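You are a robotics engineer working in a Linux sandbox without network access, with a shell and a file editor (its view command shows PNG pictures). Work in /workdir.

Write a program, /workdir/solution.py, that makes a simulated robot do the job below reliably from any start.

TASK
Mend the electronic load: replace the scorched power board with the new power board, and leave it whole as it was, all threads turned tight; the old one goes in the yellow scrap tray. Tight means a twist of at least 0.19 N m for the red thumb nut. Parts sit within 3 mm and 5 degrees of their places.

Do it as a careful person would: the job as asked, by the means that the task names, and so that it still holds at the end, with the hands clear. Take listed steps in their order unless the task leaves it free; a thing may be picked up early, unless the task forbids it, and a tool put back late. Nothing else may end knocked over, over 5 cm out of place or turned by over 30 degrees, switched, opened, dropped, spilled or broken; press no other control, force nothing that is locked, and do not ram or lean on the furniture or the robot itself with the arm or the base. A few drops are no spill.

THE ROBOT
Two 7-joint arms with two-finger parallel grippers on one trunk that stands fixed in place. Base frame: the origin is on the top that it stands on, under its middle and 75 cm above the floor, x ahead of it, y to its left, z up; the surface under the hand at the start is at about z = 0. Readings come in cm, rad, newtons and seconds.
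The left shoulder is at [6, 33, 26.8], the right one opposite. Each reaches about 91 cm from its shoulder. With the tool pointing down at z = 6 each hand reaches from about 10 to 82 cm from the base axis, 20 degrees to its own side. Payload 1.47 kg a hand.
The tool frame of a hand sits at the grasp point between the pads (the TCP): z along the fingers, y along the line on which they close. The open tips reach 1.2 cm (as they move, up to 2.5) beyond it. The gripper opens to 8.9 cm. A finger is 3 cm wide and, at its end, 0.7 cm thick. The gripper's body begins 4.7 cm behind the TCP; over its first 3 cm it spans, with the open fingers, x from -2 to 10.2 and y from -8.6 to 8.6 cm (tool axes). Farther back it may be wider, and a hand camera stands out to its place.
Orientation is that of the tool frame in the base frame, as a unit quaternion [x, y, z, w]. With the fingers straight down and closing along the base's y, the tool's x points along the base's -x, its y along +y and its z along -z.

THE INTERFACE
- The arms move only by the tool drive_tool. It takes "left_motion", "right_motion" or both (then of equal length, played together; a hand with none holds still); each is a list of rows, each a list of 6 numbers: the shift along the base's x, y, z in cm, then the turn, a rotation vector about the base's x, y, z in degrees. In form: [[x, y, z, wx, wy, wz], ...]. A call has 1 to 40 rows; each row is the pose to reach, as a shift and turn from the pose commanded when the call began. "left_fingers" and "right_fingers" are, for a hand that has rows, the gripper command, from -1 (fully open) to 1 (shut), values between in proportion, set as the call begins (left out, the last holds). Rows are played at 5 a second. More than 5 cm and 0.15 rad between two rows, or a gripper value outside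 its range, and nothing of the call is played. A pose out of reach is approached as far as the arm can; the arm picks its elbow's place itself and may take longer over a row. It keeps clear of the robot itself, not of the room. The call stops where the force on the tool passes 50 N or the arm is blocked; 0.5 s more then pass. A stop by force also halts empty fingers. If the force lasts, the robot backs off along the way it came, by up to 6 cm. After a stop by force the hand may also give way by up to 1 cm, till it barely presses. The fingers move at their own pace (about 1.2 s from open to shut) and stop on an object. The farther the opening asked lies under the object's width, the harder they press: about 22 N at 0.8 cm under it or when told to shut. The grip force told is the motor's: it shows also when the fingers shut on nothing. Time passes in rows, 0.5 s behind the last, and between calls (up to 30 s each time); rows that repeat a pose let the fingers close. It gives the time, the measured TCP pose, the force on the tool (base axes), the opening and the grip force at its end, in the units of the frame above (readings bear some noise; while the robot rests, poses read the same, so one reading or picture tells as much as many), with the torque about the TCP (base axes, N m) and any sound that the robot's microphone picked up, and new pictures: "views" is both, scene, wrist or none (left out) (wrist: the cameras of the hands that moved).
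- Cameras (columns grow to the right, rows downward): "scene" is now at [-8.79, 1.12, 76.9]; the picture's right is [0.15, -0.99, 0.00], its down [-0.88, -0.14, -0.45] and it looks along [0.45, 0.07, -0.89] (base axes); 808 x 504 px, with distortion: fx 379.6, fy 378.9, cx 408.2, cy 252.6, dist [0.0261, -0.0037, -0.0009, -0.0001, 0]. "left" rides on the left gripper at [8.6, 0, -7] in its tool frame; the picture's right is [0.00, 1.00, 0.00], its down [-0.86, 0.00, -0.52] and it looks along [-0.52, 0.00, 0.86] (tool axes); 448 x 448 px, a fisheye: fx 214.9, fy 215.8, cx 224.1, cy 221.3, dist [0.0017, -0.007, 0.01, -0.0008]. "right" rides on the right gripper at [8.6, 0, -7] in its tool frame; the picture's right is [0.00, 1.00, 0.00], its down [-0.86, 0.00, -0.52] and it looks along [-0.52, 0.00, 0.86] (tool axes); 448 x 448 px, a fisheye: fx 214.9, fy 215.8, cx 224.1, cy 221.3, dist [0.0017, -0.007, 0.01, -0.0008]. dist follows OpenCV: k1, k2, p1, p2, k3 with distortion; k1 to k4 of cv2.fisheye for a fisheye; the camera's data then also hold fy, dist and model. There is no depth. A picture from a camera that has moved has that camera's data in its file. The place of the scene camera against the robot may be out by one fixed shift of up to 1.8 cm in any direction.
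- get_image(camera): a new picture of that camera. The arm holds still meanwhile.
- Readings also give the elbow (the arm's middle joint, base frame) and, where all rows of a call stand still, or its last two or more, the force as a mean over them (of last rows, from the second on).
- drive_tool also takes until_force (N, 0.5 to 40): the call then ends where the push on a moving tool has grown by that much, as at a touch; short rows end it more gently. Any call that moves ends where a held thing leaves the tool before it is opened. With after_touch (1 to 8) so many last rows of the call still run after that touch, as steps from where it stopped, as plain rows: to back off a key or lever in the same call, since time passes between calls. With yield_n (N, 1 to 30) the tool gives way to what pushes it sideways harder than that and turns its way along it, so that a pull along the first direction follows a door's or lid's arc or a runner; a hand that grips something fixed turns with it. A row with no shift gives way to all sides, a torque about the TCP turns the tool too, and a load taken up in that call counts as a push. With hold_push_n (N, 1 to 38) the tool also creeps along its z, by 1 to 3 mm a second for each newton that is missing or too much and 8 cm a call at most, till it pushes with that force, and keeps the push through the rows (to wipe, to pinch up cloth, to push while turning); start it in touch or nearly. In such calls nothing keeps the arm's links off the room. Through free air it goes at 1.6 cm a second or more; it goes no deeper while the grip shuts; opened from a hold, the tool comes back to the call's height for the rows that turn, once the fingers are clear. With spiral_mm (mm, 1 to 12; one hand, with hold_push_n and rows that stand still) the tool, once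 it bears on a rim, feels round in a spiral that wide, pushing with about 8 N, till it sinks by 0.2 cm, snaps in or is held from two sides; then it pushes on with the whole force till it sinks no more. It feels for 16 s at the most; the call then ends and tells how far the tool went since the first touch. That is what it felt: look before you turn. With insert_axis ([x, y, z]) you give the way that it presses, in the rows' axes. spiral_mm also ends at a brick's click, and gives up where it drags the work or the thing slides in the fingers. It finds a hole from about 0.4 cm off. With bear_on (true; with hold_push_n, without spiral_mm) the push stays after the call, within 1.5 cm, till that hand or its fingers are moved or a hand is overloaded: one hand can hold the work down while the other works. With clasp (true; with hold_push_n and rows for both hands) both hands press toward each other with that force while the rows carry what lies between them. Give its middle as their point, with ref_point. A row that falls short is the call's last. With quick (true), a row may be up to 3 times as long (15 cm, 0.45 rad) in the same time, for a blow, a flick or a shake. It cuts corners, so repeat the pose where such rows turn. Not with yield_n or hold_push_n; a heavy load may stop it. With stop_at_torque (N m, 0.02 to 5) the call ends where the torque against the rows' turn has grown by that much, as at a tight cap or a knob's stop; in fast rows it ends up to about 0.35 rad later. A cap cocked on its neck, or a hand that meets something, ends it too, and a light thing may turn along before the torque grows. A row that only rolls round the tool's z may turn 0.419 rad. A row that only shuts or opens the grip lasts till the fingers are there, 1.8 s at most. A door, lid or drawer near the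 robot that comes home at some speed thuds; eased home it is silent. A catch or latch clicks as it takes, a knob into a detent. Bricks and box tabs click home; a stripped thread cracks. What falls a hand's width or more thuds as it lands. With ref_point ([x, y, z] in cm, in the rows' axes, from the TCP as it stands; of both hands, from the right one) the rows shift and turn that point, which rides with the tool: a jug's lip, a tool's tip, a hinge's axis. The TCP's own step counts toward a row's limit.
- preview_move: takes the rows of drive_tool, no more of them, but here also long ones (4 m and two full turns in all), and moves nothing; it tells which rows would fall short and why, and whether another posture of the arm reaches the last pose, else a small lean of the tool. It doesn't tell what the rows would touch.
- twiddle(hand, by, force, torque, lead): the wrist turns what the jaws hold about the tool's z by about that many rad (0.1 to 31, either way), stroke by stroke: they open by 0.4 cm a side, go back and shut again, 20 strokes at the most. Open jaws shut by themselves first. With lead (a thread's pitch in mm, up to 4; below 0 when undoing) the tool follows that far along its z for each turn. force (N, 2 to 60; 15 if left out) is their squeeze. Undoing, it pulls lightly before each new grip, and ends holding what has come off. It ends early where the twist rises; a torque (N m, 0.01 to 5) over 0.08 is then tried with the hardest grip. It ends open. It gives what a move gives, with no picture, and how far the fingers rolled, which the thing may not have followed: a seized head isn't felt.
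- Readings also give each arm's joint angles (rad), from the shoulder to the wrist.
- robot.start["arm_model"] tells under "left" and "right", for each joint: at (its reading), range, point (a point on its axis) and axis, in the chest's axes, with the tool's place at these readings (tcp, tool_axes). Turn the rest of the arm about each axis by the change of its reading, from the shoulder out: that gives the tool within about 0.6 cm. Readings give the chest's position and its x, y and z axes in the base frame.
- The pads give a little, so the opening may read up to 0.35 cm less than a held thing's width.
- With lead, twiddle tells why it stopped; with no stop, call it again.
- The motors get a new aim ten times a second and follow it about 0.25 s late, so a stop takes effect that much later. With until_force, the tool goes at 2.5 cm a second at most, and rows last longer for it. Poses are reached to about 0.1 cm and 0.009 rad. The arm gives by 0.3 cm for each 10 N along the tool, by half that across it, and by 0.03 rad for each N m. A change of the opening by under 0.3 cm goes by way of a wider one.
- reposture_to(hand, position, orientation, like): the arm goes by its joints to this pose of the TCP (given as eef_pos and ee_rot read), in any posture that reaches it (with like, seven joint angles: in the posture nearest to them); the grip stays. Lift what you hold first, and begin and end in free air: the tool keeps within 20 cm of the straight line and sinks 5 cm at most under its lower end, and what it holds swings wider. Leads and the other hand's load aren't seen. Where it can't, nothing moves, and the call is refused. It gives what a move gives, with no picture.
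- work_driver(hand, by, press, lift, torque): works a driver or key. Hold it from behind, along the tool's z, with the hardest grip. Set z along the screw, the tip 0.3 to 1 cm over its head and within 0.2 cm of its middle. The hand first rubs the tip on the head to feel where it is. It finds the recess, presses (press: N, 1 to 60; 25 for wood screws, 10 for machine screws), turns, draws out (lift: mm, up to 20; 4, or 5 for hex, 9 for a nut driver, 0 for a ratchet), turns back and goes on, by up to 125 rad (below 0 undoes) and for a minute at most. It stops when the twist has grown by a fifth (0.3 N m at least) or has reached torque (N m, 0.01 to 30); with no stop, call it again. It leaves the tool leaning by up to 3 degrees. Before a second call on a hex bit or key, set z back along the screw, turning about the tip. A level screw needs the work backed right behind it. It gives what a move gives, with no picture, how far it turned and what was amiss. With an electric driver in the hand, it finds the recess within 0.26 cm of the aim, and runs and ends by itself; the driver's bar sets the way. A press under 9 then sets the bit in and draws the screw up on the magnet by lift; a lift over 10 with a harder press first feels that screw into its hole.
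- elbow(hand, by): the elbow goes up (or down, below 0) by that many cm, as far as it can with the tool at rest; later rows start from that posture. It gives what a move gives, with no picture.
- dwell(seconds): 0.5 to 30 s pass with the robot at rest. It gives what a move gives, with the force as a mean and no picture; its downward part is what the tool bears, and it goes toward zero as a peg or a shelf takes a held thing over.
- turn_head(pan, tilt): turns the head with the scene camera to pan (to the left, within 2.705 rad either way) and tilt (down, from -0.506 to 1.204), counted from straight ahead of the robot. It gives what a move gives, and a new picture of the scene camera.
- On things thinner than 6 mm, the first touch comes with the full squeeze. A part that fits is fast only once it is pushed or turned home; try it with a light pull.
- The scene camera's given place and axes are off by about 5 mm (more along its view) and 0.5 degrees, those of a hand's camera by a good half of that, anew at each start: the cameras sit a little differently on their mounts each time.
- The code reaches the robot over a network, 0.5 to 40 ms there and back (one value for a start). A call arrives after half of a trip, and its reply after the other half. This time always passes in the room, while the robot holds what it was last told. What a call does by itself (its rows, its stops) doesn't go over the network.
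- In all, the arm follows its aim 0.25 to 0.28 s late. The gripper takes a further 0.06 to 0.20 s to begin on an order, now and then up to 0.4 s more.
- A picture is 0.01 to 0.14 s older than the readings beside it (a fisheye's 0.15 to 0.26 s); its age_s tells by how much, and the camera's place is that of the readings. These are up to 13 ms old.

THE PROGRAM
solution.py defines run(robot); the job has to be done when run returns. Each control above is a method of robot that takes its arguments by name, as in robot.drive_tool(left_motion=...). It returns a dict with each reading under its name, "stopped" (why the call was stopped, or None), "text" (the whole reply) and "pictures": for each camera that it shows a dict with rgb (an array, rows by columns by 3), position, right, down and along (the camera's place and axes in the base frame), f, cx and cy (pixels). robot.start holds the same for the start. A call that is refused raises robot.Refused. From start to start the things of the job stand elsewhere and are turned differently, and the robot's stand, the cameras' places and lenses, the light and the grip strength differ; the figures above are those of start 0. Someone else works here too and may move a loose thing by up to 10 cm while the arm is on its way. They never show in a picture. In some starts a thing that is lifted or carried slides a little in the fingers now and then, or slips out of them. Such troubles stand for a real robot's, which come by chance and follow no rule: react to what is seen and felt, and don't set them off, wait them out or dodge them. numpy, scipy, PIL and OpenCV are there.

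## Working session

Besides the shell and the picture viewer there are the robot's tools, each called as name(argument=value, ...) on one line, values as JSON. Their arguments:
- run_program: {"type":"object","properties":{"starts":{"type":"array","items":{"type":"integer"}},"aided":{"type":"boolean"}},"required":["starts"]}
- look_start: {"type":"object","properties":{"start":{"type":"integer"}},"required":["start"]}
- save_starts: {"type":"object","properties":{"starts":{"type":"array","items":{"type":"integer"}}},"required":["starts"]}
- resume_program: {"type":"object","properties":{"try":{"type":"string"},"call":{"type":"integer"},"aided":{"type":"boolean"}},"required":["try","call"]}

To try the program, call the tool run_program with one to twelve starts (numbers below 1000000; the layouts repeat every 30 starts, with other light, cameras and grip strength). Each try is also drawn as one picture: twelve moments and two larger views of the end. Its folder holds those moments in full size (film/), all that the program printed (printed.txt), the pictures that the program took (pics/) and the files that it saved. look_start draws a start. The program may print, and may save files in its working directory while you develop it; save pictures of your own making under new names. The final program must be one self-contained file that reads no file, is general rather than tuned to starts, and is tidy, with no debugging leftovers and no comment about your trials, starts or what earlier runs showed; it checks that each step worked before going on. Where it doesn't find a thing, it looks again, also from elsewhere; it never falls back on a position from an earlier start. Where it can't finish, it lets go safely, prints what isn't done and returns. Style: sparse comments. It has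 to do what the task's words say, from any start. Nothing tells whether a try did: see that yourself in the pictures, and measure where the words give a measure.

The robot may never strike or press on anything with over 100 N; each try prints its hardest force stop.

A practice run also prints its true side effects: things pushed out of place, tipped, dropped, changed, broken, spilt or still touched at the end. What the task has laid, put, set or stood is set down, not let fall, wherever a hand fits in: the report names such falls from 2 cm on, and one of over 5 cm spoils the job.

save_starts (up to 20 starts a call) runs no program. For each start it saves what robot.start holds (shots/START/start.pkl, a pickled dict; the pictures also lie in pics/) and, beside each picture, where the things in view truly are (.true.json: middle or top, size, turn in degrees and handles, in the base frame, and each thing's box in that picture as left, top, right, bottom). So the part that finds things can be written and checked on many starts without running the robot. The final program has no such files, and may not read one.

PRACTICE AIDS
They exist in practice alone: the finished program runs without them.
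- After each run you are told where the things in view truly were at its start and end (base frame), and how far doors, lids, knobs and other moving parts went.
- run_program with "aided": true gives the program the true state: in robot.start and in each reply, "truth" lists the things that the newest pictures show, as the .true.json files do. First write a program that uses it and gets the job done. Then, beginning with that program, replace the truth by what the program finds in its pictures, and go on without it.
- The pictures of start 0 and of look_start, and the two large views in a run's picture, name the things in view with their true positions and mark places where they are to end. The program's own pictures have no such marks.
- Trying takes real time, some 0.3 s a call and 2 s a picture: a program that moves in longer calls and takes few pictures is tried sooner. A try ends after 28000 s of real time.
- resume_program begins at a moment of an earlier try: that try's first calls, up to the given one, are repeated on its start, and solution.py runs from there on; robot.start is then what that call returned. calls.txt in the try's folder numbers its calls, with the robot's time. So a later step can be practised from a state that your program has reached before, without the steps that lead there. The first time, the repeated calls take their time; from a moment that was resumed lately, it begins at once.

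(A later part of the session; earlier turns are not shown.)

```bash
cd /workdir; sed -n 1,470p src/f_job.py
```

```text
# ---------------------------------------------------------------- the job

WORK = np.array([26.0, 14.0, 0.0])
OPEN_AIR = [(27, 2, 18), (30, -8, 20), (24, 10, 18)]
LOOK, CARRY, SEATED = 3.0, 3.6, 0.18
LEANS = (0, 8, -8, 15, -15, 24, -24, 33, -33)
OFFSETS = [(along, up) for up in (0, 0.55) for along in (0, 0.6, -0.6, 1.1, -1.1)]
TIPPING_OFFSET = (-0.35, 0)
LOOKOUTS = [(20, 0, 0), (20, 20, 0), (40, 0, 0), (36, 30, 0), (48, 16, 0), (10, 12, 0), (22, -16, 0)]
TIME_LIMIT = 3600
PECKS = [(0, 0)] * 2 + [(r * math.cos(a), r * math.sin(a)) for r, start in ((0.11, 0), (0.2, 0.5))
                        for a in start + np.array([0, 3, 1, 4, 2, 5]) * np.pi / 3]


class Eyes:
    """Where the things are, and how to look for them."""

    def __init__(self, robot):
        self.arm = Arm(robot)
        on_load = [LOAD[0], *walls(4.24, 2.94, 0.3, 4.6, FRAME_TOP), *LOAD[2:]]
        on_tray = [Prism(TRAY[0].outline, 0, TRAY_FLOOR), *walls(6.2, 4.7, 0.3, 0, 2.8)]
        self.load = Thing('load', [Form(Shape(LOAD, 0.4), 360, solids=on_load)], 0.5)
        self.tray = Thing('scrap tray', [Form(Shape(TRAY, 0.6), 180, solids=on_tray)], 0.4)
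        self.old = make_board('scorched board', 'dark', 'dark', 0.35)
        self.new = make_board('new board', 'green', 'yellow', 0.45)
        self.sink = Part('heat sink', sink_forms(), 0.36, (1.4, 0, 5.2), STUD_TOP, 1.0)
        self.fan = Part('fan', [plate_form(FAN, 0.66, 5.0, 5.0)], 0.35, (1.4, 0, 8.1), STUD_TOP, 1.6)
        self.plates = [self.sink, self.fan]
        self.spacers = make_pair('spacer', spacer_forms(), 5.7, 1.6, 0.4)
        self.nuts = make_pair('nut', nut_forms(), 8.4, 0.9, 0.45)
        self.parts = [self.new, self.old, self.sink, *self.spacers, self.fan, *self.nuts]
        for part in self.parts[1:]:
            part.seated = True
        self.held = self.hold = self.width = self.bench = None
        self.mount, self.head_shift = np.eye(4), np.eye(4)

    def standing(self, *but):
        return [t for t in (self.load, self.tray, *self.parts)
                if t.pose is not None and not t.lost and t not in (self.held, *but)]

    def assembly(self):
        """The load with what now sits on its studs."""
        on = [p.moved(part.seat[:3, 3]) for part in self.parts[2:] if part.seated for p in part.shape.prisms if p.facing > 0]
        return Shape(LOAD + on, 0.6)

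    def settle(self, thing, T):
        if thing is self.load:
            for part in self.parts:
                if part.seated:
                    part.pose = T @ (part.seat if thing.pose is None else inv(thing.pose) @ part.pose)
        thing.pose = T if thing.pose is None else thing.alike(T, thing.pose)

    def look(self):
        view = View(self.arm.picture('right'), self.mount)
        view.hand = [(fingers(self.arm.opening) + [PALM], self.arm.tool)]
        return view

    def head_view(self, pan=0.35, down=1.12):
        self.arm.call('turn_head', pan=pan, tilt=down)
        view = View(self.arm.picture('scene'))
        view.camera, view.hand = self.head_shift @ view.camera, []
        return view

    def screen(self, view, *but):
        """Tell the view what may hide things in it."""
        view.blockers = view.hand + [(t.solids, t.pose) for t in self.standing(*but)]
        if self.held and self.held not in but:
            view.blockers.append((self.held.solids, self.arm.tool @ self.hold))

    def has_room(self, thing, shape, T):
        """False where a part would be inside the table or another thing, such as its twin."""
        core = apply(T, shape.middle + 0.7 * (shape.points - shape.middle))
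        inside = [solid.holds(apply(inv(t.pose), core)) for t in self.standing(thing) for solid in t.solids]
        return thing not in self.parts or np.any(inside + [core[:, 2] < -0.2], 0).mean() < 0.12

    def credit(self, view, shape, T):
        """The likeness, less where little is in sight or the surroundings do not bear it out."""
        on_table = apply(T, shape.corners)[:, 2].min() < 0.3
        setting = 0.5 + 0.5 * ramp(view.amid_table(shape, T), 0.2, 0.6) if on_table else 0.8
        return view.likeness(shape, T) * setting * ramp(view.in_sight(shape, T), -0.1, 0.6)

    def spot(self, thing, view, centre=None, radius=13):
        """Find a thing in a picture, where it is expected or else round about; tells whether that worked."""
        shape, found = thing.shape, []
        if thing.pose is not None:
            self.screen(view, thing)
            T = refine([view], shape, thing.pose, ON_TABLE, reaches=(8, 5, 3, 2, 2))
            found.append((view.likeness(shape, T) + 0.08, T))
        if not found or found[0][0] < thing.sure + 0.25:
            stays = bool(found) and found[0][0] > thing.sure + 0.08
            self.screen(view, thing, *[p for p in self.parts if p.seated and thing is self.load])
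            shape = self.assembly() if thing is self.load else shape
            for T in view.guesses(shape, thing.rests(), thing.pose[:3, 3] if centre is None else centre, radius):
                T = refine([view], shape, T, ON_TABLE)
                elsewhere = stays and norm((T - thing.pose)[:3, 3]) > shape.radius
                merit = self.credit(view, shape, T) if thing in self.parts else view.likeness(shape, T)
                found.append((merit * self.has_room(thing, shape, T) - 0.12 * elsewhere, T))
        likeness, T = max(found, key=lambda f: f[0], default=(0, None))
        note('spot', thing.name, np.array([f[0] for f in found]), T is not None and T[:3, 3], T is not None and round(heading(T[:, 0]), 1), thing.pose is not None and T is not None and round(thing.apart(thing.pose, T), 2))  #dev
        if likeness < thing.sure:
            return False
        if thing is self.load and thing.pose is not None and thing.apart(thing.pose, T) < 0.15:
            yaw = heading(T[:, 0]) + wrap(heading(thing.pose[:, 0]) - heading(T[:, 0])) / 2
            T = flat(*(T[:3, 3] + thing.pose[:3, 3]) / 2, yaw)
        self.settle(thing, T)
        return True

    def fallen(self, part, views, centre):
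        """The merit, form and pose of the best sighting of a part that may lie anyhow; two pictures have to agree."""
        bases = [t for t in self.standing(part) if not t.round and (part.round or t.seated or t not in self.parts)]
        ground, found = self.bench.heights(bases, clutter=False), [(0, None, None)]
        ledges, clutter = grown(ground, 1), -grown(-self.bench.fixed, 1) > 0

        def chance(shape, T):
            middle = apply(T, shape.middle)
            borne = sunk(ledges, apply(T, shape.points)) > -0.45 and not clutter[cells(middle)]
            return (borne and self.has_room(part, shape, T)) * 0.7 ** sum(norm(middle - p) < 2.5 for p in part.doubted)

        for view in views:
            self.screen(view, part)
        for form in part.forms:
            shape, rests, spread, levels = form.shape, form.rests(), ON_LEDGE, [ground]
            if not part.round and not form.tipping:
                slopes = [pose(UP, turn(axis, a)) for axis in 'xy' for a in (-20, 20)]
                rests, spread = rests + [T @ slope for T in rests[::2] for slope in slopes], ANYHOW
                levels = [ground * 0, np.minimum(ground, 4.6), ledges]
            for view, level in [(view, level) for view in views[-2:] for level in levels]:
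                for T in view.guesses(shape, rests, centre, 20, np.where(clutter, np.nan, level), 5):
                    T = refine([view], shape, T, spread, reaches=(8, 5, 3, 2))
                    if view.likeness(shape, T) > 0.5 * part.sure and chance(shape, T):
                        T = refine(views, shape, T, spread, reaches=(8, 5, 3, 2, 2))
                        second, best = sorted(self.credit(v, shape, T) for v in views)[-2:]
                        found.append((min((best + second) / 2, 1.3 * second) * chance(shape, T), form, T))
        note('fallen', part.name, [(round(float(f[0]), 2), part.forms.index(f[1]), *f[2][:3, 3].round(1).tolist()) for f in sorted(found[1:], key=lambda f: -f[0])[:6]])  #dev
        return max(found, key=lambda f: f[0])

    def check_hold(self, view, gain=0.27):
        """Follow the held part if it has slid between the pads."""
        part, tool = self.held, self.arm.tool
        self.screen(view, part)
        pads = tool @ pose(UP * 2)
        kept = refine([view], part.shape, tool @ self.hold, HELD_FAST, pads)
        slid = refine([view], part.shape, tool @ self.hold, HELD_LOOSE, pads, (10, 6, 4, 2, 2))
        note('hold', part.name, np.array([view.likeness(part.shape, T) for T in (kept, slid)]), (inv(tool) @ slid - self.hold)[:3, 3], rotvec((inv(tool) @ slid @ inv(self.hold))[:3, :3]))  #dev
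        if view.likeness(part.shape, slid) > max(view.likeness(part.shape, kept) + gain, 0.42):
            self.hold = inv(tool) @ slid


class Moves(Eyes):
    """Getting the hand about without touching anything."""

    def hand_points(self, opening, tips=True):
        return undersides(fingers(opening)[0 if tips else 4:] + HOUSING)

    def clear(self, T, opening, heights, tips=True):
        return sunk(heights, apply(T, self.hand_points(opening, tips))) < -0.2

    def detour(self, goal, place):
        return [pose(place, self.arm.aim[:3, :3]), pose(place, goal[:3, :3])]

    def lead_in(self, T):
        """A roomy way to above a pose, for asking what the arm can reach."""
        up = [raised(U, max(0, 18 - U[2, 3])) for U in (self.arm.aim, T)]
        return self.arm.through([up[0], *self.detour(T, OPEN_AIR[0]), up[1]], 25, 80)[1:]

    def in_reach(self, T, above=LOOK):
        if abs(self.arm.attitude(T)[0] - self.arm.middle_yaw(T)) > YAW_RANGE:
            return False
        path = self.lead_in(T) + [raised(T, above), T]
        return not self.arm.short_rows(path) & {len(path) - 1, len(path)}

    def route(self, stops, heights, points):
        """Rows through the stops, as low as is safe with a part in hand, and the height at which they end."""
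        path = self.arm.through(stops, 1.6 if self.held else 2.5)
        given = np.array([T[2, 3] for T in path])
        need = given + [sunk(heights, apply(T, points)) for T in path]
        if need.max() > max(24, need[0] + 2, need[-1] + 2):
            return None
        level = np.r_[max(need[0], given[0]), need[1:-1], max(need[-1], given[-1])]
        level = np.minimum(np.maximum.accumulate(level), np.maximum.accumulate(level[::-1])[::-1])
        if not self.held or len(stops) > 1:
            level = np.maximum(level, given)
        corners = [raised(path[0], level[0] - given[0])]
        for i in range(1, len(path)):
            if min(level[i - 1:i + 1]) < max(need[i - 1:i + 1]) - 0.4:
                low = i - 1 if level[i - 1] < level[i] else i
                corners.append(raised(path[low], max(level[i - 1:i + 1]) - given[low]))
            corners.append(raised(path[i], level[i] - given[i]))
        return self.arm.through(corners, 2.1 if self.held else 4, 8.3)[1:]

    def travel(self, goal, opening=None):
        """Go to a pose over whatever stands between."""
        arm = self.arm
        heights = np.maximum(grown(self.bench.heights(self.standing()), 1.5) + 1, CARRY)
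        points = [self.hand_points(w) for w in {arm.opening, opening or arm.opening}]
        points = np.vstack(points + ([apply(self.hold, self.held.shape.points)] if self.held else []))
        for stops in [[]] + [self.detour(goal, place) for place in OPEN_AIR]:
            rows = self.route(stops + [goal], heights, points)
            if rows and not arm.short_rows(rows[::-(len(rows) // 39 + 1)][::-1] + [goal]):
                break
        else:
            raise Trouble('there is no free way for the hand')
        note('travel', len(stops), len(rows), 'top', round(max(T[2, 3] for T in rows), 1))  #dev
        arm.go(rows, **({} if opening is None else {'right_fingers': gripper_command(opening)}))
        if opening is not None and abs(arm.opening - opening) > 0.3:
            arm.grip(opening)
        if arm.aim[2, 3] > goal[2, 3] + 0.15:
            if arm.meets(goal, 5, 0.5):
                raise Trouble('the hand met something on its way down')
            arm.go([goal])

    def views_of(self, place, yaws, height):
        """Pictures of a place from above, with the hand turned each way that it can be."""
        heights = grown(self.bench.heights(self.standing()), 1.5)
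        inward = (OPEN_AIR[0] - place) * [1, 1, 0]
        inward /= max(norm(inward), 12)
        for count, yaw in enumerate(yaws):
            for shift in (0, 4, 8, 12):
                T = flat(*(place + inward * shift)[:2], height, yaw) @ pose((2, 4.5 * (-1) ** count, 0), DOWN)
                if self.clear(T, 8.8, heights) and self.in_reach(T, 0):
                    self.travel(T, None if self.held else 8.8)
                    yield self.look()
                    break

    def sightings(self, place):
        """Growing sets of pictures: round a place from several sides, then all over the table."""
        for count, place in enumerate([place, *np.array(LOOKOUTS, float)]):
            views = []
            for view in self.views_of(place, (-20, -160) if count else (-20, -110, -200, -260, 20), 16):
                views.append(view)
                yield views, place

    def hunt(self, thing):
        note('hunt', thing.name)  #dev
        best = 0.6 * thing.sure, None, None
        for views, place in self.sightings(thing.middle()):
            if not thing.lost and self.spot(thing, views[-1], place, 18):
                return
            if thing in self.parts and len(views) > 1:
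                best = max(best, self.fallen(thing, views, place), key=lambda f: f[0])
                if best[0] > thing.sure + 0.15:
                    break
        _, form, T = best
        if form is None:
            raise Trouble(f'the {thing.name} is nowhere to be seen')
        if tilt(T) < 3:
            T = flat(*T[:2, 3], T[2, 3] * (T[2, 3] > 0.25), heading(T[:, 0]))
        thing.form, thing.pose, thing.lost = form, T, False

    def follow(self, thing, view):
        """Bring a thing's pose up to date; tells whether it was where it was expected."""
        before, here = thing.pose, self.spot(thing, view)
        if not here and before[2, 3] > 0.25:
            thing.lost = True
            thing.doubted.append(thing.middle())
        if not here or thing not in self.parts and thing.apart(before, thing.pose) > 2.5:
            self.hunt(thing)
        return here and thing.apart(before, thing.pose) < 0.7

    def survey(self):
        """Find the things from the head, calibrate the hand's camera on the load, and map the table."""
        arm = self.arm
        arm.go(arm.through([raised(arm.aim, max(0, 37 - arm.aim[2, 3])), pose((34, -22, 37), DOWN)], 3)[1:])
        arm.fold_left()
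        wanted, view = (self.load, self.tray, self.new), None
        for pan, down in ((0.35, 1.12), (0.1, 1.2), (0.6, 1.0), (0.3, 0.9)):
            if any(t.pose is None for t in wanted):
                other = self.head_view(pan, down)
                if self.load.pose is None and self.spot(self.load, other, WORK, 34):
                    view = other
                    self.level_head(view)
                for thing in wanted[1:]:
                    if view and thing.pose is None:
                        self.spot(thing, other, WORK, 34)
        if view is None:
            raise Trouble('the load is nowhere to be seen')
        limbs = self.limbs()
        self.bench = Bench(view, self.standing(), limbs)
        seen = self.load.pose
        moved = self.calibrate_hand()
        if not moved:
            shift = self.load.pose @ inv(seen)
            view.camera = shift @ view.camera
            for thing in (self.tray, self.new):
                if thing.pose is not None:
                    thing.pose = shift @ thing.pose
            self.bench = Bench(view, self.standing(), limbs)
        for thing in wanted:
            if thing.pose is None:
                thing.pose = pose(WORK)
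                self.hunt(thing)

    def level_head(self, view):
        """Correct the height of the head's camera by how large the load looks."""
        T = refine([view], self.assembly(), self.load.pose, ANY_HEIGHT, reaches=(3, 3, 2, 2))
        self.head_shift = pose(-UP * T[2, 3])
        view.camera = self.head_shift @ view.camera
        self.settle(self.load, self.head_shift @ T)

    def limbs(self):
        start, limbs = self.arm.robot.start, []
        for side in ('left', 'right'):
            shoulder, hand = np.add(start['arm_model'][side]['point'][0], start['chest position']), self.arm.hand(side)
            joints = [shoulder * [1, 1, 0], shoulder, self.arm.reply[f'{side}_elbow'], apply(hand, -24 * UP), hand[:3, 3]]
            limbs += zip(joints, joints[1:])
        return limbs

    def calibrate_hand(self):
        """Tells whether the load was somewhere else than the head saw it."""
        shape, start = self.assembly(), self.load.pose
        for _ in range(3):
            views, poses = [], []
            for view in self.views_of(apply(self.load.pose, [1, 0, 0]), (10, -10, -60, -100, -140, -180), 15.5):
                view.blockers = view.hand
                tries = view.guesses(shape, [pose(axes=self.load.pose[:3, :3])], self.load.pose[:3, 3], 3.5, count=4)
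                tries = [refine([view], shape, T, (1, 1, 1, 0.01, 0.01, 0.05), reaches=(8, 5, 3, 2, 2)) for T in tries]
                T = max(tries, key=lambda T: view.likeness(shape, T), default=None)
                note('cal view', T is not None and round(view.likeness(shape, T), 2))  #dev
                if T is None or view.likeness(shape, T) < 0.55:
                    break
                views.append(view)
                poses.append(T)
            if len(views) >= 3:
                for _ in range(2):
                    mount, T = calibrate(views, shape, poses)
                    poses = [T] * len(views)
                    for view in views:
                        view.camera = view.told @ mount
                note('cal', mount[:3, 3], rotvec(mount[:3, :3]), T[:3, 3], heading(T[:, 0]), np.array([v.likeness(shape, T) for v in views]))  #dev
                if min(view.likeness(shape, T) for view in views) > 0.5:
                    self.mount = mount
                    self.settle(self.load, T)
                    return self.load.apart(start, T) > 3
            self.hunt(self.load)
        raise Trouble("the hand's camera could not be calibrated")


class Job(Moves):
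    """Taking parts and putting them where they belong."""

    upset = False

    def obstacles(self, *but):
        return grown(self.bench.heights(self.standing(*but)), 0.25)

    def lands(self, part, goal, hold, width, heights):
        """Whether the hand can put a part that it holds so at a goal, and let go there."""
        T, on_table = goal @ inv(hold), goal[2, 3] < 0.2
        return ((on_table or part not in self.plates or abs(hold[1, 1]) > 0.9)
                and self.clear(T, width + part.slack, heights, on_table)
                and (not part.tipping or self.tipping_spin(part, goal, heights, [0]) is not None)
                and self.in_reach(T, self.drop(part, goal)))

    def drop(self, part, goal):
        return CARRY if goal[2, 3] < 2 else part.depth + 1

    def spins(self, part):
        if part.period:
            return [0, 180] if part.seated and part in self.plates else list(part.widths)
        if part.seated:
            return [heading(part.pose[:3, :3].T @ self.load.pose[:3, 1]) + a for a in (180, 0)]
        return sorted(range(0, 360, 20), key=lambda s: abs(wrap(heading(part.pose[:, 0]) + s + 40)))

    def choose_grasp(self, part, goals, leans):
        """A spin, lean and offset at which the hand can take the part; if there is one, such as serves at a goal too."""
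        heights, fallback = self.obstacles(part), None
        for offset in OFFSETS:
            for lean in leans:
                for spin in self.spins(part):
                    T, width = part.pose @ part.grasp(spin, lean, offset), part.width(spin)
                    if part.tipping and part.in_way(inv(part.pose) @ T, width + part.slack):
                        continue
                    if self.clear(T, width + part.slack, heights, not part.seated) and self.in_reach(T):
                        hold = inv(part.grasp(spin if part.period else 0, lean, offset))
                        if not goals or any(self.lands(part, goal, hold, width, heights) for goal in goals):
                            return spin, lean, offset
                        fallback = fallback or (spin, lean, offset)
                        if not part.period:
                            break
            if fallback:
                return fallback
        raise Cramped(f'the fingers cannot get round the {part.name}')

    def close_on(self, part, choose):
        """Come to the part from above and shut the fingers on it; gives the grasp."""
        arm = self.arm
        for _ in range(5):
            way = choose()
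            note('grasp', part.name, np.hstack(way))  #dev
            grasp, width = part.grasp(*way), part.width(way[0])
            self.travel(raised(part.pose @ grasp, LOOK), width + part.slack)
            if self.follow(self.load if part.seated else part, self.look()):
                break
        else:
            raise Trouble(f'the {part.name} does not stay in its place')
        target = part.pose @ grasp
        arm.go(arm.between(arm.aim, raised(target, LOOK - 0.5), 2))
        try:
            if arm.meets(target, 5) and (arm.tool - target)[2, 3] > 0.25:
                raise Trouble(f'the fingers met something above the {part.name}')
            self.shut(part, width)
        except Trouble:
            part.lost = not part.seated
            part.doubted.append(part.middle())
            raise
        part.doubted.clear()
        return way

    def shut(self, part, width):
        self.arm.grip(0)
        if abs(self.arm.opening - width) > 0.3:
            note('opening', self.arm.opening)  #dev
            self.arm.grip(width + part.slack)
            raise Trouble(f'the fingers did not get the {part.name}')

    def have(self, part, spin, *way):
        """The pads have centred the part and turned it square; along them it is where it was seen."""
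        shift = apply(inv(self.arm.tool) @ part.pose, part.pinch) - apply(inv(part.grasp(spin, *way)), part.pinch)
        self.held, self.hold = part, pose(shift * [1, 0, 1]) @ inv(part.grasp(spin if part.period else 0, *way))
        self.width = self.arm.holding = part.width(spin)

    def lift(self, part, goals=(), leans=LEANS):
        if part.seated and part in self.nuts:
            self.unscrew(part)
        else:
            self.have(part, *self.close_on(part, lambda: self.choose_grasp(part, goals, leans)))
        rim = part.seat[2, 3] + part.depth if part.pose[2, 3] > 3 else 0
        top = raised(self.arm.aim, 1 + max(0, rim - apply(part.pose, part.shape.corners)[:, 2].min()))
        part.seated = False
        for _ in range(6):
            if not self.arm.meets(top, 8):
                return
            top = self.give_way() @ top
        raise Trouble(f'the {part.name} is stuck')

    def tipping_spin(self, part, P, heights, spins):
        """A spin of the hand at which there is room to tip a part that lies at P."""
        heights = np.where(heights > 0, heights, -1)
        for spin in spins:
            ends = [P @ part.grasp(spin, lean, TIPPING_OFFSET) for lean in part.tipping[::-1]]
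            if (P[2, 3] < 0.2 and all(self.clear(T, part.width(spin) + part.slack, heights) for T in ends)
                    and sunk(heights, apply(ends[0], undersides([WRIST]))) < 0 and all(self.in_reach(T) for T in ends)):
                return spin
        return None

    def tip_up(self, part):
        """Turn a fallen part a quarter toward upright, after moving it to where there is room for that."""
        def choose():
            spins = range(0, 360, part.period) if part.period else self.spins(part)
            spin = self.tipping_spin(part, part.pose, self.obstacles(part), spins) if part.tipping else None
            if spin is None:
                raise Cramped(f'there is no room to tip the {part.name}')
            return spin, part.tipping[0], TIPPING_OFFSET

        if self.held is part:
            return self.set_down(part)
        try:
            spin, lean, offset = self.close_on(part, choose)
        except Cramped:
            return self.lift(part) if part.tipping else None
        self.have(part, spin, lean, offset)
        goal = part.pose @ part.grasp(spin, part.tipping[1], offset)
        self.arm.rise(1, 8)
        self.travel(raised(goal, CARRY - 0.8))
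        self.arm.meets(raised(goal, 0.7), 3)
        self.arm.meets(raised(goal, -0.5), 3, 0.12)
        self.let_go(self.arm.tool @ self.hold)
        part.lost = True
```

```bash
cd /workdir; sed -n 470,905p src/f_job.py
```

```text
        part.lost = True

    def way_out(self, part):
        """A short level shift that gets a part away from walls and toward the middle of the table."""
        body = apply(part.pose, part.shape.points)
        level = abs(self.bench.heights(self.standing(part)) - body[:, 2].min()) < 0.35
        room = cv2.distanceTransform(np.uint8(level), cv2.DIST_L2, 5) * CELL
        ways = [turn('z', a)[:, 0] * length for a in range(0, 360, 15) for length in (2.5, 5)]
        ways = [w for w in ways if all((room[cells(body + w * t)] == 0).sum() <= (room[cells(body)] == 0).sum()
                                       for t in (0.25, 0.5, 0.75, 1))]
        return max(ways, default=None, key=lambda w: min(room[cells(body + w)].min(), 2.5)
                   - 0.15 * norm((part.middle() + w - OPEN_AIR[0])[:2]))

    def drag(self, part):
        """Draw a part that cannot be gripped into the open, with the shut fingertips on top of it."""
        arm, heights, way = self.arm, self.obstacles(part), self.way_out(part)
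        body = apply(part.pose, part.shape.points)
        top = Form(part.shape, 0, body[body[:, 2] > body[:, 2].max() - 0.2].mean(0), {0: 0})
        touches = (top.grasp(spin, lean, offset) for lean in LEANS for offset in OFFSETS[:5] for spin in range(0, -360, -30))
        for T in touches if way is not None else ():
            if all(self.clear(pose(way * t) @ T, 0, heights) for t in (0, 0.5, 1)) and all(map(self.in_reach, (T, pose(way) @ T))):
                note('drag', part.name, T[:3, 3], way)  #dev
                self.travel(raised(T, LOOK), 0)
                part.lost = True
                if arm.meets(raised(T, -0.6), 4, 0.15):
                    arm.play([arm.aim] * 3 + line(arm.aim, pose(way) @ arm.aim, 0.4), hold_push_n=5)
                    arm.aim, part.pose = arm.tool, pose(way) @ part.pose
                arm.rise(LOOK + 1, 15)
                arm.aim = arm.tool
                return
        raise Trouble(f'the {part.name} is out of reach')

    def take(self, part, goals=(), leans=LEANS):
        for _ in range(10):
            if part.lost:
                self.hunt(part)
            if self.held is part and not part.tipping:
                return
            try:
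                self.tip_up(part) if part.tipping else self.lift(part, goals, leans)
            except Cramped:
                if part.seated:
                    raise
                self.drag(part)
        raise Trouble(f'the {part.name} cannot be taken up')

    def give_way(self):
        """A small shift with the sideways push on the tool."""
        push = self.arm.force() * [1, 1, 0]
        return pose(push * 0.05 / max(norm(push), 1.5))

    def height_over(self, goal):
        return (self.arm.tool @ self.hold)[2, 3] - goal[2, 3]

    def lower(self, goal, shift=np.eye(4), careful=()):
        """Lower the held part until it touches, slowly where that is expected; gives its height over the goal."""
        target, rows = shift @ goal @ inv(self.hold), []
        height = self.arm.aim[2, 3] - target[2, 3]
        start = self.arm.aim[:3, 3] - target[:3, 3]
        while height > -0.35:
            height -= 0.1 if any(-0.35 < height - level < 0.65 for level in (0, *careful)) else 0.35
            rows.append(pose(target[:3, 3] + UP * height + start * [1, 1, 0] * max(0, 1 - len(rows)) / 2, self.arm.aim[:3, :3]))
        touched = self.arm.play(rows, until_force=3)
        note('lower', self.held.name, bool(touched), round(self.height_over(goal), 2), ((self.arm.tool @ self.hold) - goal)[:2, 3] * 10)  #dev
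        return self.height_over(goal)

    def let_go(self, T):
        part, self.held = self.held, None
        part.pose = T
        self.arm.grip(self.width + part.slack)
        if self.arm.rise(LOOK, 8, 0.5):
            raise Trouble(f'the fingers caught on the {part.name}')
        self.arm.go([self.arm.aim])

    def first_landing(self, goals):
        heights = self.obstacles()
        return next((goal for goal in goals if self.lands(self.held, goal, self.hold, self.width, heights)), None)

    def spots(self, part, taken, margin):
        """Poses on the bare table with room round them; first those near the load and away from the robot."""
        grid = self.bench.grid[::4, ::4].reshape(-1, 3)
        right, left, mast = (norm(grid[:, :2] - self.arm.shoulder[:2] * side, axis=1) for side in (1, [1, -1], 0))
        ease = np.min([right - 18, 69 - right, left - 17, mast - 11, grid[:, 0] - 4, self.load.pose[0, 3] + 8 - grid[:, 0]], 0)
        cost = norm(grid - self.load.pose[:3, 3], axis=1) + 3 * np.maximum(5 - ease, 0) + 1.2 * np.maximum(30 - left, 0)
        grid, cost = grid[ease > 0], cost[ease > 0]
        room, found = cv2.distanceTransform(np.uint8(~taken), cv2.DIST_L2, 5) * CELL, []
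        spins = (-110, -80, -140, -50, -170) if part.tipping else (0, -45, -90, 45, -135, 90, -180)
        for spin in spins:
            T = flat(0, 0, 0, heading(self.load.pose[:, 0]) + spin)
            fits = room[cells(grid[:, None] + apply(T, part.shape.points))].min(1) > margin * (1.4 if part.round else 1)
            found += [(cost[i] + abs(spin - spins[0]) / 25, pose(grid[i]) @ T) for i in np.flatnonzero(fits)]
        return [T for _, T in sorted(found, key=lambda f: f[0])]

    def arrange(self, parts, taken, heights, margin):
        """A spot for each of the parts, or None."""
        if not parts:
            return {}
        part, tried = parts[0], []
        hold, width = (self.hold, self.width) if part is self.held else (inv(part.grasp(0, 0)), part.width(0))
        for T in self.spots(part, taken, margin):
            if len(tried) < 15 and all(part.apart(T, U) > 4 for U in tried) and self.lands(part, T, hold, width, heights):
                rest = self.arrange(parts[1:], taken | footprint(apply(T, part.shape.corners)), heights, margin)
                if rest is not None:
                    return {part: T, **rest}
                tried.append(T)
        return None

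    def parking(self, part):
        """A spot for the held part that leaves room for the two plates."""
        heights = self.bench.heights(self.standing())
        taken = ~self.bench.bare | (heights > 0)
        taken |= grown(np.uint8(footprint(apply(self.load.pose, self.load.shape.corners))), 1) > 0
        plates = [p for p in self.plates if p is part or p.seated and self.old.seated and not part.tipping]
        for parts in (plates + [part] * (part not in plates), [part]):
            for margin in (1.5, 0.7):
                spots = self.arrange(parts, taken, grown(heights, 0.25), margin)
                if spots:
                    return spots[part]
        raise Trouble(f'there is no room for the {part.name}')

    def vacant(self, view, part, goal):
        self.screen(view)
        points = self.bench.grid[grown(np.uint8(footprint(apply(goal, part.shape.corners))), 1) > 0]
        points = points[view.seen(points, [])]
        note('vacant', len(points), len(points) and (view.read(view.table, view.project(points)) < 0.5).mean())  #dev
        return (view.read(view.table, view.project(points)) < 0.5).sum() < 0.25 * len(points) + 10

    def park(self, part):
        self.take(part)
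        self.set_down(part)

    def set_down(self, part):
        goal = self.parking(part)
        self.travel(raised(goal @ inv(self.hold), CARRY))
        view = self.look()
        self.check_hold(view)
        if self.vacant(view, part, goal):
            self.arm.go(self.arm.between(self.arm.aim, raised(goal @ inv(self.hold), CARRY - 0.5), 2))
            if self.lower(goal) < (1.2 if part.round else 0.45):
                self.let_go(goal)
                self.follow(part, self.look())
                return
        self.bench.bare &= ~footprint(apply(goal, part.shape.corners))
        raise Trouble(f'something is in the way of the {part.name}')

    def tray_goals(self):
        return [self.tray.pose @ flat(0, 0, TRAY_FLOOR, a + b) @ pose((0.7, 0, 0)) for b in (0, 12, -12) for a in (0, 180)]

    def carry(self, part, goals, base):
        """Bring a part to above a goal on a base that may have been moved; gives the goal."""
        self.take(part, goals())
        for _ in range(4):
            goal = self.first_landing(sorted(goals(), key=lambda T: norm(rotvec(T[:3, :3] @ (self.arm.aim @ self.hold)[:3, :3].T))))
            if goal is None:
                self.set_down(part)
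                raise Trouble(f'the {part.name} needs another grip')
            on_base = inv(base.pose) @ goal
            self.travel(raised(goal @ inv(self.hold), self.drop(part, goal)))
            view, hold = self.look(), self.hold
            self.check_hold(view)
            if self.follow(base, view) and part.apart(hold, self.hold) < 0.3:
                return base.pose @ on_base
        raise Trouble(f'the {part.name} could not be lined up')

    def in_tray(self, part):
        return part in self.standing() and (abs(apply(inv(self.tray.pose) @ part.pose, part.shape.corners)) < [6.3, 4.8, 4]).all()

    def scrap(self, part):
        if part.lost:
            self.hunt(part)
        if self.in_tray(part):
            return
        goal = self.carry(part, self.tray_goals, self.tray)
        self.arm.go(self.arm.between(self.arm.aim, raised(goal @ inv(self.hold), CARRY - 0.3), 2))
        if self.lower(goal) > 0.6:
            raise Trouble(f'the {part.name} does not go into the tray')
        self.let_go(goal)
        self.follow(part, self.look())
        if not self.in_tray(part):
            raise Trouble(f'the {part.name} is not in the tray')

    def seat_goals(self, part):
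        return [self.load.pose @ part.seat @ flat(0, 0, 0, spin) for spin in ((0,) if part.period else (-90, 90))]

    def pecks(self, part, goal):
        """Hold the part just over its place, a little differently each time; gives the goal and the shift."""
        on_load = inv(self.load.pose) @ goal
        for count, (x, y) in enumerate(PECKS):
            if count:
                self.arm.rise(part.depth + (0.3 if count % 4 != 1 else 1) - self.height_over(goal), 10)
            if count % 4 == 1:
                self.arm.go([self.arm.aim])
                view = self.look()
                self.check_hold(view, 0.27 if count == 1 else 0.12)
                if not self.follow(self.load, view):
                    raise Trouble('the load has moved')
                goal = self.load.pose @ on_load
            shift = goal @ flat(x, y, 0, 0.5 * (count % 3 - 1) * (count > 1 and not part.round)) @ inv(goal)
            self.arm.go(self.arm.between(self.arm.aim, raised(shift @ goal @ inv(self.hold), part.depth + 0.3), 2))
            yield goal, shift
        self.arm.rise(part.depth + 1 - self.height_over(goal), 10)
        self.set_down(part)
        part.lost = True
        raise Trouble(f'the {part.name} does not go onto its place')

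    def fit(self, part):
        """Put a part on its seat, over the studs or into the frame; where it catches on a stud, feel round."""
        for goal, shift in self.pecks(part, self.carry(part, lambda: self.seat_goals(part), self.load)):
            if SEATED < self.lower(goal, shift, [part.depth]) < part.depth - 0.4:
                self.arm.play([self.arm.aim] * 3, hold_push_n=4, spiral_mm=2, insert_axis=[0, 0, -1])
                note('spiral', round(self.height_over(goal), 2), self.arm.reply['stopped'])  #dev
            if self.height_over(goal) <= SEATED:
                break
        part.seated = True
        self.let_go(goal)
        self.confirm(part)

    def misplacement(self, part, view):
        """How far from its seat the picture shows a part."""
        self.screen(view, part)
        seat = self.load.pose @ part.seat
        T = refine([view], part.shape, seat, ON_SEAT)
        note('seat', part.name, round(view.likeness(part.shape, T), 2), (inv(seat) @ T)[:3, 3], rotvec((inv(seat) @ T)[:3, :3]))  #dev
        return part.apart(seat, T) if view.likeness(part.shape, T) > part.sure * 0.7 else math.inf

    def confirm(self, part):
        view = self.look()
        if self.follow(self.load, view) and self.misplacement(part, view) < 0.3:
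            return
        for view in self.views_of(part.middle(), (0, -90, -180), 15):
            if self.follow(self.load, view) and self.misplacement(part, view) < 0.3:
                return
        part.seated, part.lost = False, True
        raise Trouble(f'the {part.name} is not on its seat')

    def arc(self, nut):
        """The lean of the hand, and the lowest and highest spin about the stud, for its strokes."""
        arm, seat = self.arm, self.load.pose @ nut.seat
        heights, best = self.obstacles(nut), (0, 0, 0)
        middle = arm.middle_yaw(seat @ nut.grasp(0, 0)) - heading(seat[:, 0])
        spins = middle + np.arange(-144, 145, 12.0)
        for lean in (0, 6, 10, 14):
            poses = [seat @ nut.grasp(spin, lean) for spin in spins]
            lead = self.lead_in(poses[12]) + poses[12:0:-4]
            short = arm.short_rows(lead + [raised(T, LOOK) for T in poses])
            free = [len(lead) + i + 1 not in short and self.clear(T, 3.5, heights, False) for i, T in enumerate(poses)]
            for high in range(len(spins) - 1, -1, -1):
                low = high
                while free[high] and low > 0 and free[low - 1]:
                    low -= 1
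                if spins[high] - spins[low] > best[2] - best[1] + 1:
                    best = lean, spins[low], spins[high]
            if best[2] - best[1] > 130:
                break
        note('arc', nut.name, np.array(best))  #dev
        if best[2] - best[1] < 45:
            raise Trouble(f'the {nut.name} is out of reach')
        return best

    def swing(self, centre, degrees, climb):
        """Rows that turn the hand about an upright axis."""
        start = self.arm.aim
        count = max(1, math.ceil(abs(degrees) / (21 if tilt(start @ pose(axes=DOWN)) < 0.6 else 8)))
        return [flat(*centre[:2], climb * t, degrees * t) @ flat(*-centre[:2]) @ start for t in np.arange(1, count + 1) / count]

    def stroke(self, centre, degrees, climb, **options):
        return self.arm.play(self.swing(centre, degrees, climb), **options)

    def regrip(self, nut, spin, lean):
        """Open, turn back to the given spin, and shut on the nut again."""
        arm, target = self.arm, nut.pose @ nut.grasp(spin, lean)
        rows = self.swing(nut.pose[:3, 3], arm.attitude(target)[0] - arm.attitude(arm.aim)[0], 0)
        arm.grip(nut.width(0) + nut.slack)
        arm.go(rows + arm.between(rows[-1], target, 1))
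        self.shut(nut, nut.width(0))

    def on_thread(self):
        return self.arm.rise(0.5, 4, 0.1)

    def grip_on_stud(self, nut, end):
        arcs = []

        def choose():
            nut.pose = raised(self.load.pose @ nut.seat, nut.pose[2, 3] - nut.seat[2, 3])
            arcs.append(self.arc(nut))
            return arcs[-1][end], arcs[-1][0]

        self.close_on(nut, choose)
        return arcs[-1]

    def unscrew(self, nut):
        lean, low, high = self.grip_on_stud(nut, 1)
        climb = THREAD_PITCH * (high - low) / 360
        for _ in range(math.ceil(1.6 * nut.depth / climb)):
            self.have(nut, low, lean)
            self.held = self.arm.holding = None
            if self.stroke(nut.pose[:3, 3], high - low, climb):
                raise Trouble(f'the {nut.name} does not turn')
            nut.pose = raised(nut.pose, climb)
            if not self.on_thread():
                self.held, self.arm.holding = nut, self.width
                note('free', nut.pose[2, 3])  #dev
                return
            self.regrip(nut, low, lean)
        raise Trouble(f'the {nut.name} does not come off')

    def start_thread(self, nut):
        lean, low, high = self.arc(nut)
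        climb = THREAD_PITCH * (high - low) / 360
        self.take(nut, (), (lean, *LEANS))
        goal = self.carry(nut, lambda: [self.load.pose @ nut.seat @ flat(0, 0, 0, high)], self.load)
        for goal, shift in self.pecks(nut, goal):
            if nut.apart(self.hold, inv(nut.grasp(0, lean))) > 0.4 or norm(rotvec((self.hold @ nut.grasp(0, lean))[:3, :3])) > 5:
                self.set_down(nut)
                raise Trouble(f'the {nut.name} needs another grip')
            self.arm.rise(-0.7, 3, 0.1)
            height, centre = self.height_over(goal), (shift @ goal)[:3, 3]
            note('touch', round(height, 2), ((self.arm.tool @ self.hold) - goal)[:2, 3] * 10)  #dev
            if abs(height - nut.depth + 0.05) > 0.25:
                continue
            before = self.arm.attitude(self.arm.aim)[0]
            cocked = self.stroke(centre, low - high, -climb - 0.03, stop_at_torque=0.15)
            if not cocked and self.on_thread():
                self.held, nut.seated = None, True
                nut.pose = raised(self.load.pose @ nut.seat, height - climb)
                self.regrip(nut, high, lean)
                return lean, low, high
            self.stroke(centre, before - self.arm.attitude(self.arm.aim)[0], climb)

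    def screw_on(self, nut):
        arm, twists = self.arm, []
        lean, low, high = self.grip_on_stud(nut, 2) if nut.seated else self.start_thread(nut)
        for _ in range(math.ceil(1.5 * nut.depth / THREAD_PITCH * 360 / (high - low)) + 3):
            before = arm.attitude(arm.aim)[0]
            snug = self.stroke(nut.pose[:3, 3], low - high, THREAD_PITCH * (low - high) / 360, stop_at_torque=0.12)
            climb = THREAD_PITCH * (arm.attitude(arm.aim)[0] - before) / 360
            nut.pose = raised(nut.pose, max(climb, nut.seat[2, 3] - nut.pose[2, 3]))
            note('stroke', round(nut.pose[2, 3], 3), snug and snug[:70], arm.reply['right_wrist_force'], arm.reply['right_ft_torque'])  #dev
            self.regrip(nut, high, lean)
            if snug or nut.pose[2, 3] < nut.seat[2, 3] + 0.01:
                if self.tighten(nut, twists):
                    self.held, self.width = nut, nut.width(0)
                    self.let_go(self.load.pose @ nut.seat)
                    return self.confirm(nut)
                if len(twists) > 5 * TIGHTENING_STEPS:
                    break
                self.regrip(nut, high, lean)
        raise Trouble(f'the {nut.name} does not get tight')

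    def tighten(self, nut, twists):
        """Turn on in small steps and add the twists to the list; tells whether they show a tight nut.

        Where the pads slip over the knurls before the full twist is there, the peaks have to be high enough.
        """
        for _ in range(TIGHTENING_STEPS):
            self.stroke(nut.pose[:3, 3], -4, 0)
            twists.append(self.arm.reply['right_ft_torque'][2])
            if sum(twists[-3:]) / 3 >= TIGHT:
                note('twists', np.array(twists), self.arm.reply['right_grip_force'])  #dev
                return True
        note('twists', np.array(twists), self.arm.reply['right_grip_force'])  #dev
        return len(twists) >= 3 * TIGHTENING_STEPS and np.mean(sorted(twists)[-8:]) > TIGHT_ENOUGH

    def recover(self):
        """Get the hand clear after a step has failed."""
        arm = self.arm
        if self.held and not arm.holding:
            part, self.held = self.held, None
            part.pose, part.seated, part.lost = arm.tool @ self.hold, False, True
        if not self.held and arm.opening < 3.4:
            arm.grip(3.4)
        if arm.aim[2, 3] < 15 and arm.rise(LOOK, 10) == OUT_OF_REACH:
            away = OPEN_AIR[1] - arm.aim[:3, 3]
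            arm.meets(pose(3 * away / norm(away)) @ arm.aim, 6)
            arm.rise(LOOK, 10)

    def insist(self, step, part):
        """Try a step until it works; tells whether it did."""
        for _ in range(6):
            if self.arm.reply['clock'] > TIME_LIMIT:
                break
            try:
                if self.upset:
                    self.recover()
                self.upset = False
                step(part)
                return True
            except (Trouble, self.arm.robot.Refused) as trouble:
                print(f'{part.name}: {trouble}')
                note('TROUBLE', part.name, trouble)  #dev
                self.upset = True
        return False

    def steps(self):
        return ([(f'take off the {p.name}', self.park, p) for p in (*self.nuts, self.fan, *self.spacers, self.sink)]
                + [('put the scorched board in the tray', self.scrap, self.old)]
                + [(f'fit the {p.name}', self.fit, p) for p in (self.new, self.sink, *self.spacers[::-1], self.fan)]
                + [(f'screw on the {p.name}', self.screw_on, p) for p in self.nuts[::-1]])

    def withdraw(self):
        self.recover()
        if self.held:
            try:
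                self.set_down(self.held)
            except Trouble:
                self.recover()
        if self.held:
            self.arm.rise(-self.arm.aim[2, 3], 3, 0.3)
            self.let_go(self.arm.tool @ self.hold)
        self.travel(pose(OPEN_AIR[1], DOWN), 8.8)


def run(robot):
    job = Job(robot)
    JOB.append(job)  #dev
    undone = job.steps()
    try:
        job.survey()
        for name, step, part in job.steps():
            note('STEP', name)  #dev
            if job.insist(step, part):
                undone.remove((name, step, part))
            elif step != job.screw_on or job.held:
                break
    except (Trouble, robot.Refused) as trouble:
        print(f'Stopped: {trouble}.')
    print(f'Not done: {", ".join(step[0] for step in undone)}.' if undone else 'The load is mended.')
    try:
        if job.bench:
            job.withdraw()
    except (Trouble, robot.Refused) as trouble:
        print(f'The hand could not withdraw: {trouble}.')
```

```bash
cd /workdir; for s in 133 141 146 149; do echo == $s; grep -B5 -A4 "did not get" runs/028_start$s/notes.txt | cut -c1-300; done; echo; sed -n 310,320p runs/028_start133/calls.txt | cut -c1-400
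```

```text
== 133
 308   32  438.0 go [37.3  19.01 12.98] 0 err [-0.59  1.29  0.2 ] [0.   0.   0.25] None
 309   32  440.7 lower heat sink True 2.89 [0.31 0.39]
 310   32  461.0 ODD [('the right tool went since the first touch', [0.11, -0.12, -0.03])]
 310   32  461.0 spiral -0.03 None
 313   32  465.1 go [37.29 19.03 14.57] 0 err [  1.21  -1.64 -30.8 ] [-0.12 -0.23 -1.53] None
 313   32  465.1 TROUBLE heat sink the hand did not get where it was sent
 316   32  467.2 grasp heat sink [0 0 0 0]
 317   32  467.2 travel 0 3 top 14.5
 318   32  468.7 go [37.34 19.01 12.08] 0 err [-0.9  -0.31  0.09] [ 0.34 -0.   -0.09] None
 320   32  470.5 go [37.34 19.01 11.65] 0 err [-0.5  -0.91 -0.17] [ 0.34 -0.12 -0.09] None
== 141
 310   32  446.0 go [37.27 18.84 12.99] -1 err [ 0.32 -0.14 -0.1 ] [-0.   -0.11 -0.08] None
 311   32  448.7 lower heat sink True 2.92 [ 0.32 -0.07]
 312   32  469.2 ODD [('the right tool went since the first touch', [0.0, -0.01, -0.03])]
 312   32  469.2 spiral -0.04 None
 315   32  473.2 go [37.27 18.84 14.61] -1 err [ -0.84  -0.81 -30.8 ] [-0.   -0.09 -0.86] None
 315   32  473.2 TROUBLE heat sink the hand did not get where it was sent
 318   32  475.3 grasp heat sink [0 0 0 0]
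 319   32  475.3 travel 0 3 top 14.5
 320   32  476.8 go [37.32 18.84 12.08] -1 err [-0.09  0.67  0.49] [-0.11  0.46 -0.31] None
 322   32  478.6 go [37.32 18.84 11.65] -1 err [ 0.51 -0.13  1.13] [ 0.    0.   -0.31] None
== 146
 339   37  487.3 go [37.74 18.95 13.23] 0 err [0.1  0.15 0.05] [0.28 0.23 0.15] None
 340   37  489.9 lower heat sink True 2.91 [-0.24  0.55]
 341   37  510.3 ODD [('the right tool went since the first touch', [-0.14, -0.04, -0.03])]
 341   37  510.3 spiral -0.01 None
 344   37  514.2 go [37.74 18.96 14.83] 0 err [ -1.81   0.03 -30.3 ] [ 0.42 -0.4  -2.87] None
 344   37  514.2 TROUBLE heat sink the hand did not get where it was sent
 347   37  516.4 grasp heat sink [0 0 0 0]
 348   37  516.4 travel 0 3 top 14.8
 349   37  518.0 go [37.52 18.97 12.08] -1 err [-0.44 -1.23  0.99] [ 0.11 -0.23 -0.1 ] None
 351   37  519.8 go [37.52 18.97 11.65] -1 err [-0.14 -0.83 -0.07] [ 0.11 -0.23 -0.1 ] None
--
 361   39  530.4 go [37.42 18.93 12.98] 0 err [-0.47 -0.52 -0.2 ] [-0.11  0.11  0.02] None
 362   39  534.5 lower heat sink True 0.47 [-0.14 -0.52]
 363   39  552.2 ODD [('the right tool went since the first touch', [0.02, -0.02, -0.06])]
 363   39  552.2 spiral -0.06 None
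 366   39  557.4 go [37.42 18.93 12.15] 0 err [ 1.35 -1.69 -7.5 ] [-0.31  0.54  0.82] None
 366   39  557.4 TROUBLE heat sink the hand did not get where it was sent
 369   39  559.5 grasp heat sink [0 0 0 0]
 370   39  559.5 travel 0 3 top 14.4
 371   39  561.0 go [37.4  18.93 12.08] 0 err [-0.14 -0.22 -0.11] [-0.34  0.23  0.02] None
 373   39  562.9 go [37.4  18.93 11.65] 0 err [-0.24 -0.22  1.33] [-0.34  0.23  0.02] None
== 149
 346   37  495.6 go [37.28 13.44 12.89] -90 err [-0.16 -1.33 -0.9 ] [ 0.16 -0.   -0.03] None
 347   37  498.4 lower right spacer True 2.0 [0.84 0.26]
 348   37  520.1 ODD [('the right tool went since the first touch', [-0.05, -0.09, -0.01])]
 348   37  520.1 spiral 0.03 None
 351   37  524.5 go [37.27 13.42 14.09] -90 err [ -0.33  -1.34 -22.4 ] [-0.53  0.65 -0.02] None
 351   37  524.5 TROUBLE right spacer the hand did not get where it was sent
 354   37  526.6 grasp right spacer [360.   0.   0.   0.]
 355   37  526.6 travel 0 3 top 14.8
 356   37  528.2 go [37.28 13.38 12.7 ] -90 err [-0.05  1.15  1.19] [-0.24 -0.08 -0.03] None
 358   37  530.2 go [37.28 13.38 12.1 ] -90 err [ 0.15 -0.05  0.73] [-0.24 -0.08 -0.19] None

310 461.0 s drive_tool
311 462.3 s drive_tool
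312 464.0 s drive_tool
313 465.1 s drive_tool
314 467.2 s drive_tool
315 467.2 s preview_move
316 467.2 s preview_move
317 467.2 s preview_move
318 468.7 s drive_tool
319 469.4 s drive_tool
320 470.5 s drive_tool
```

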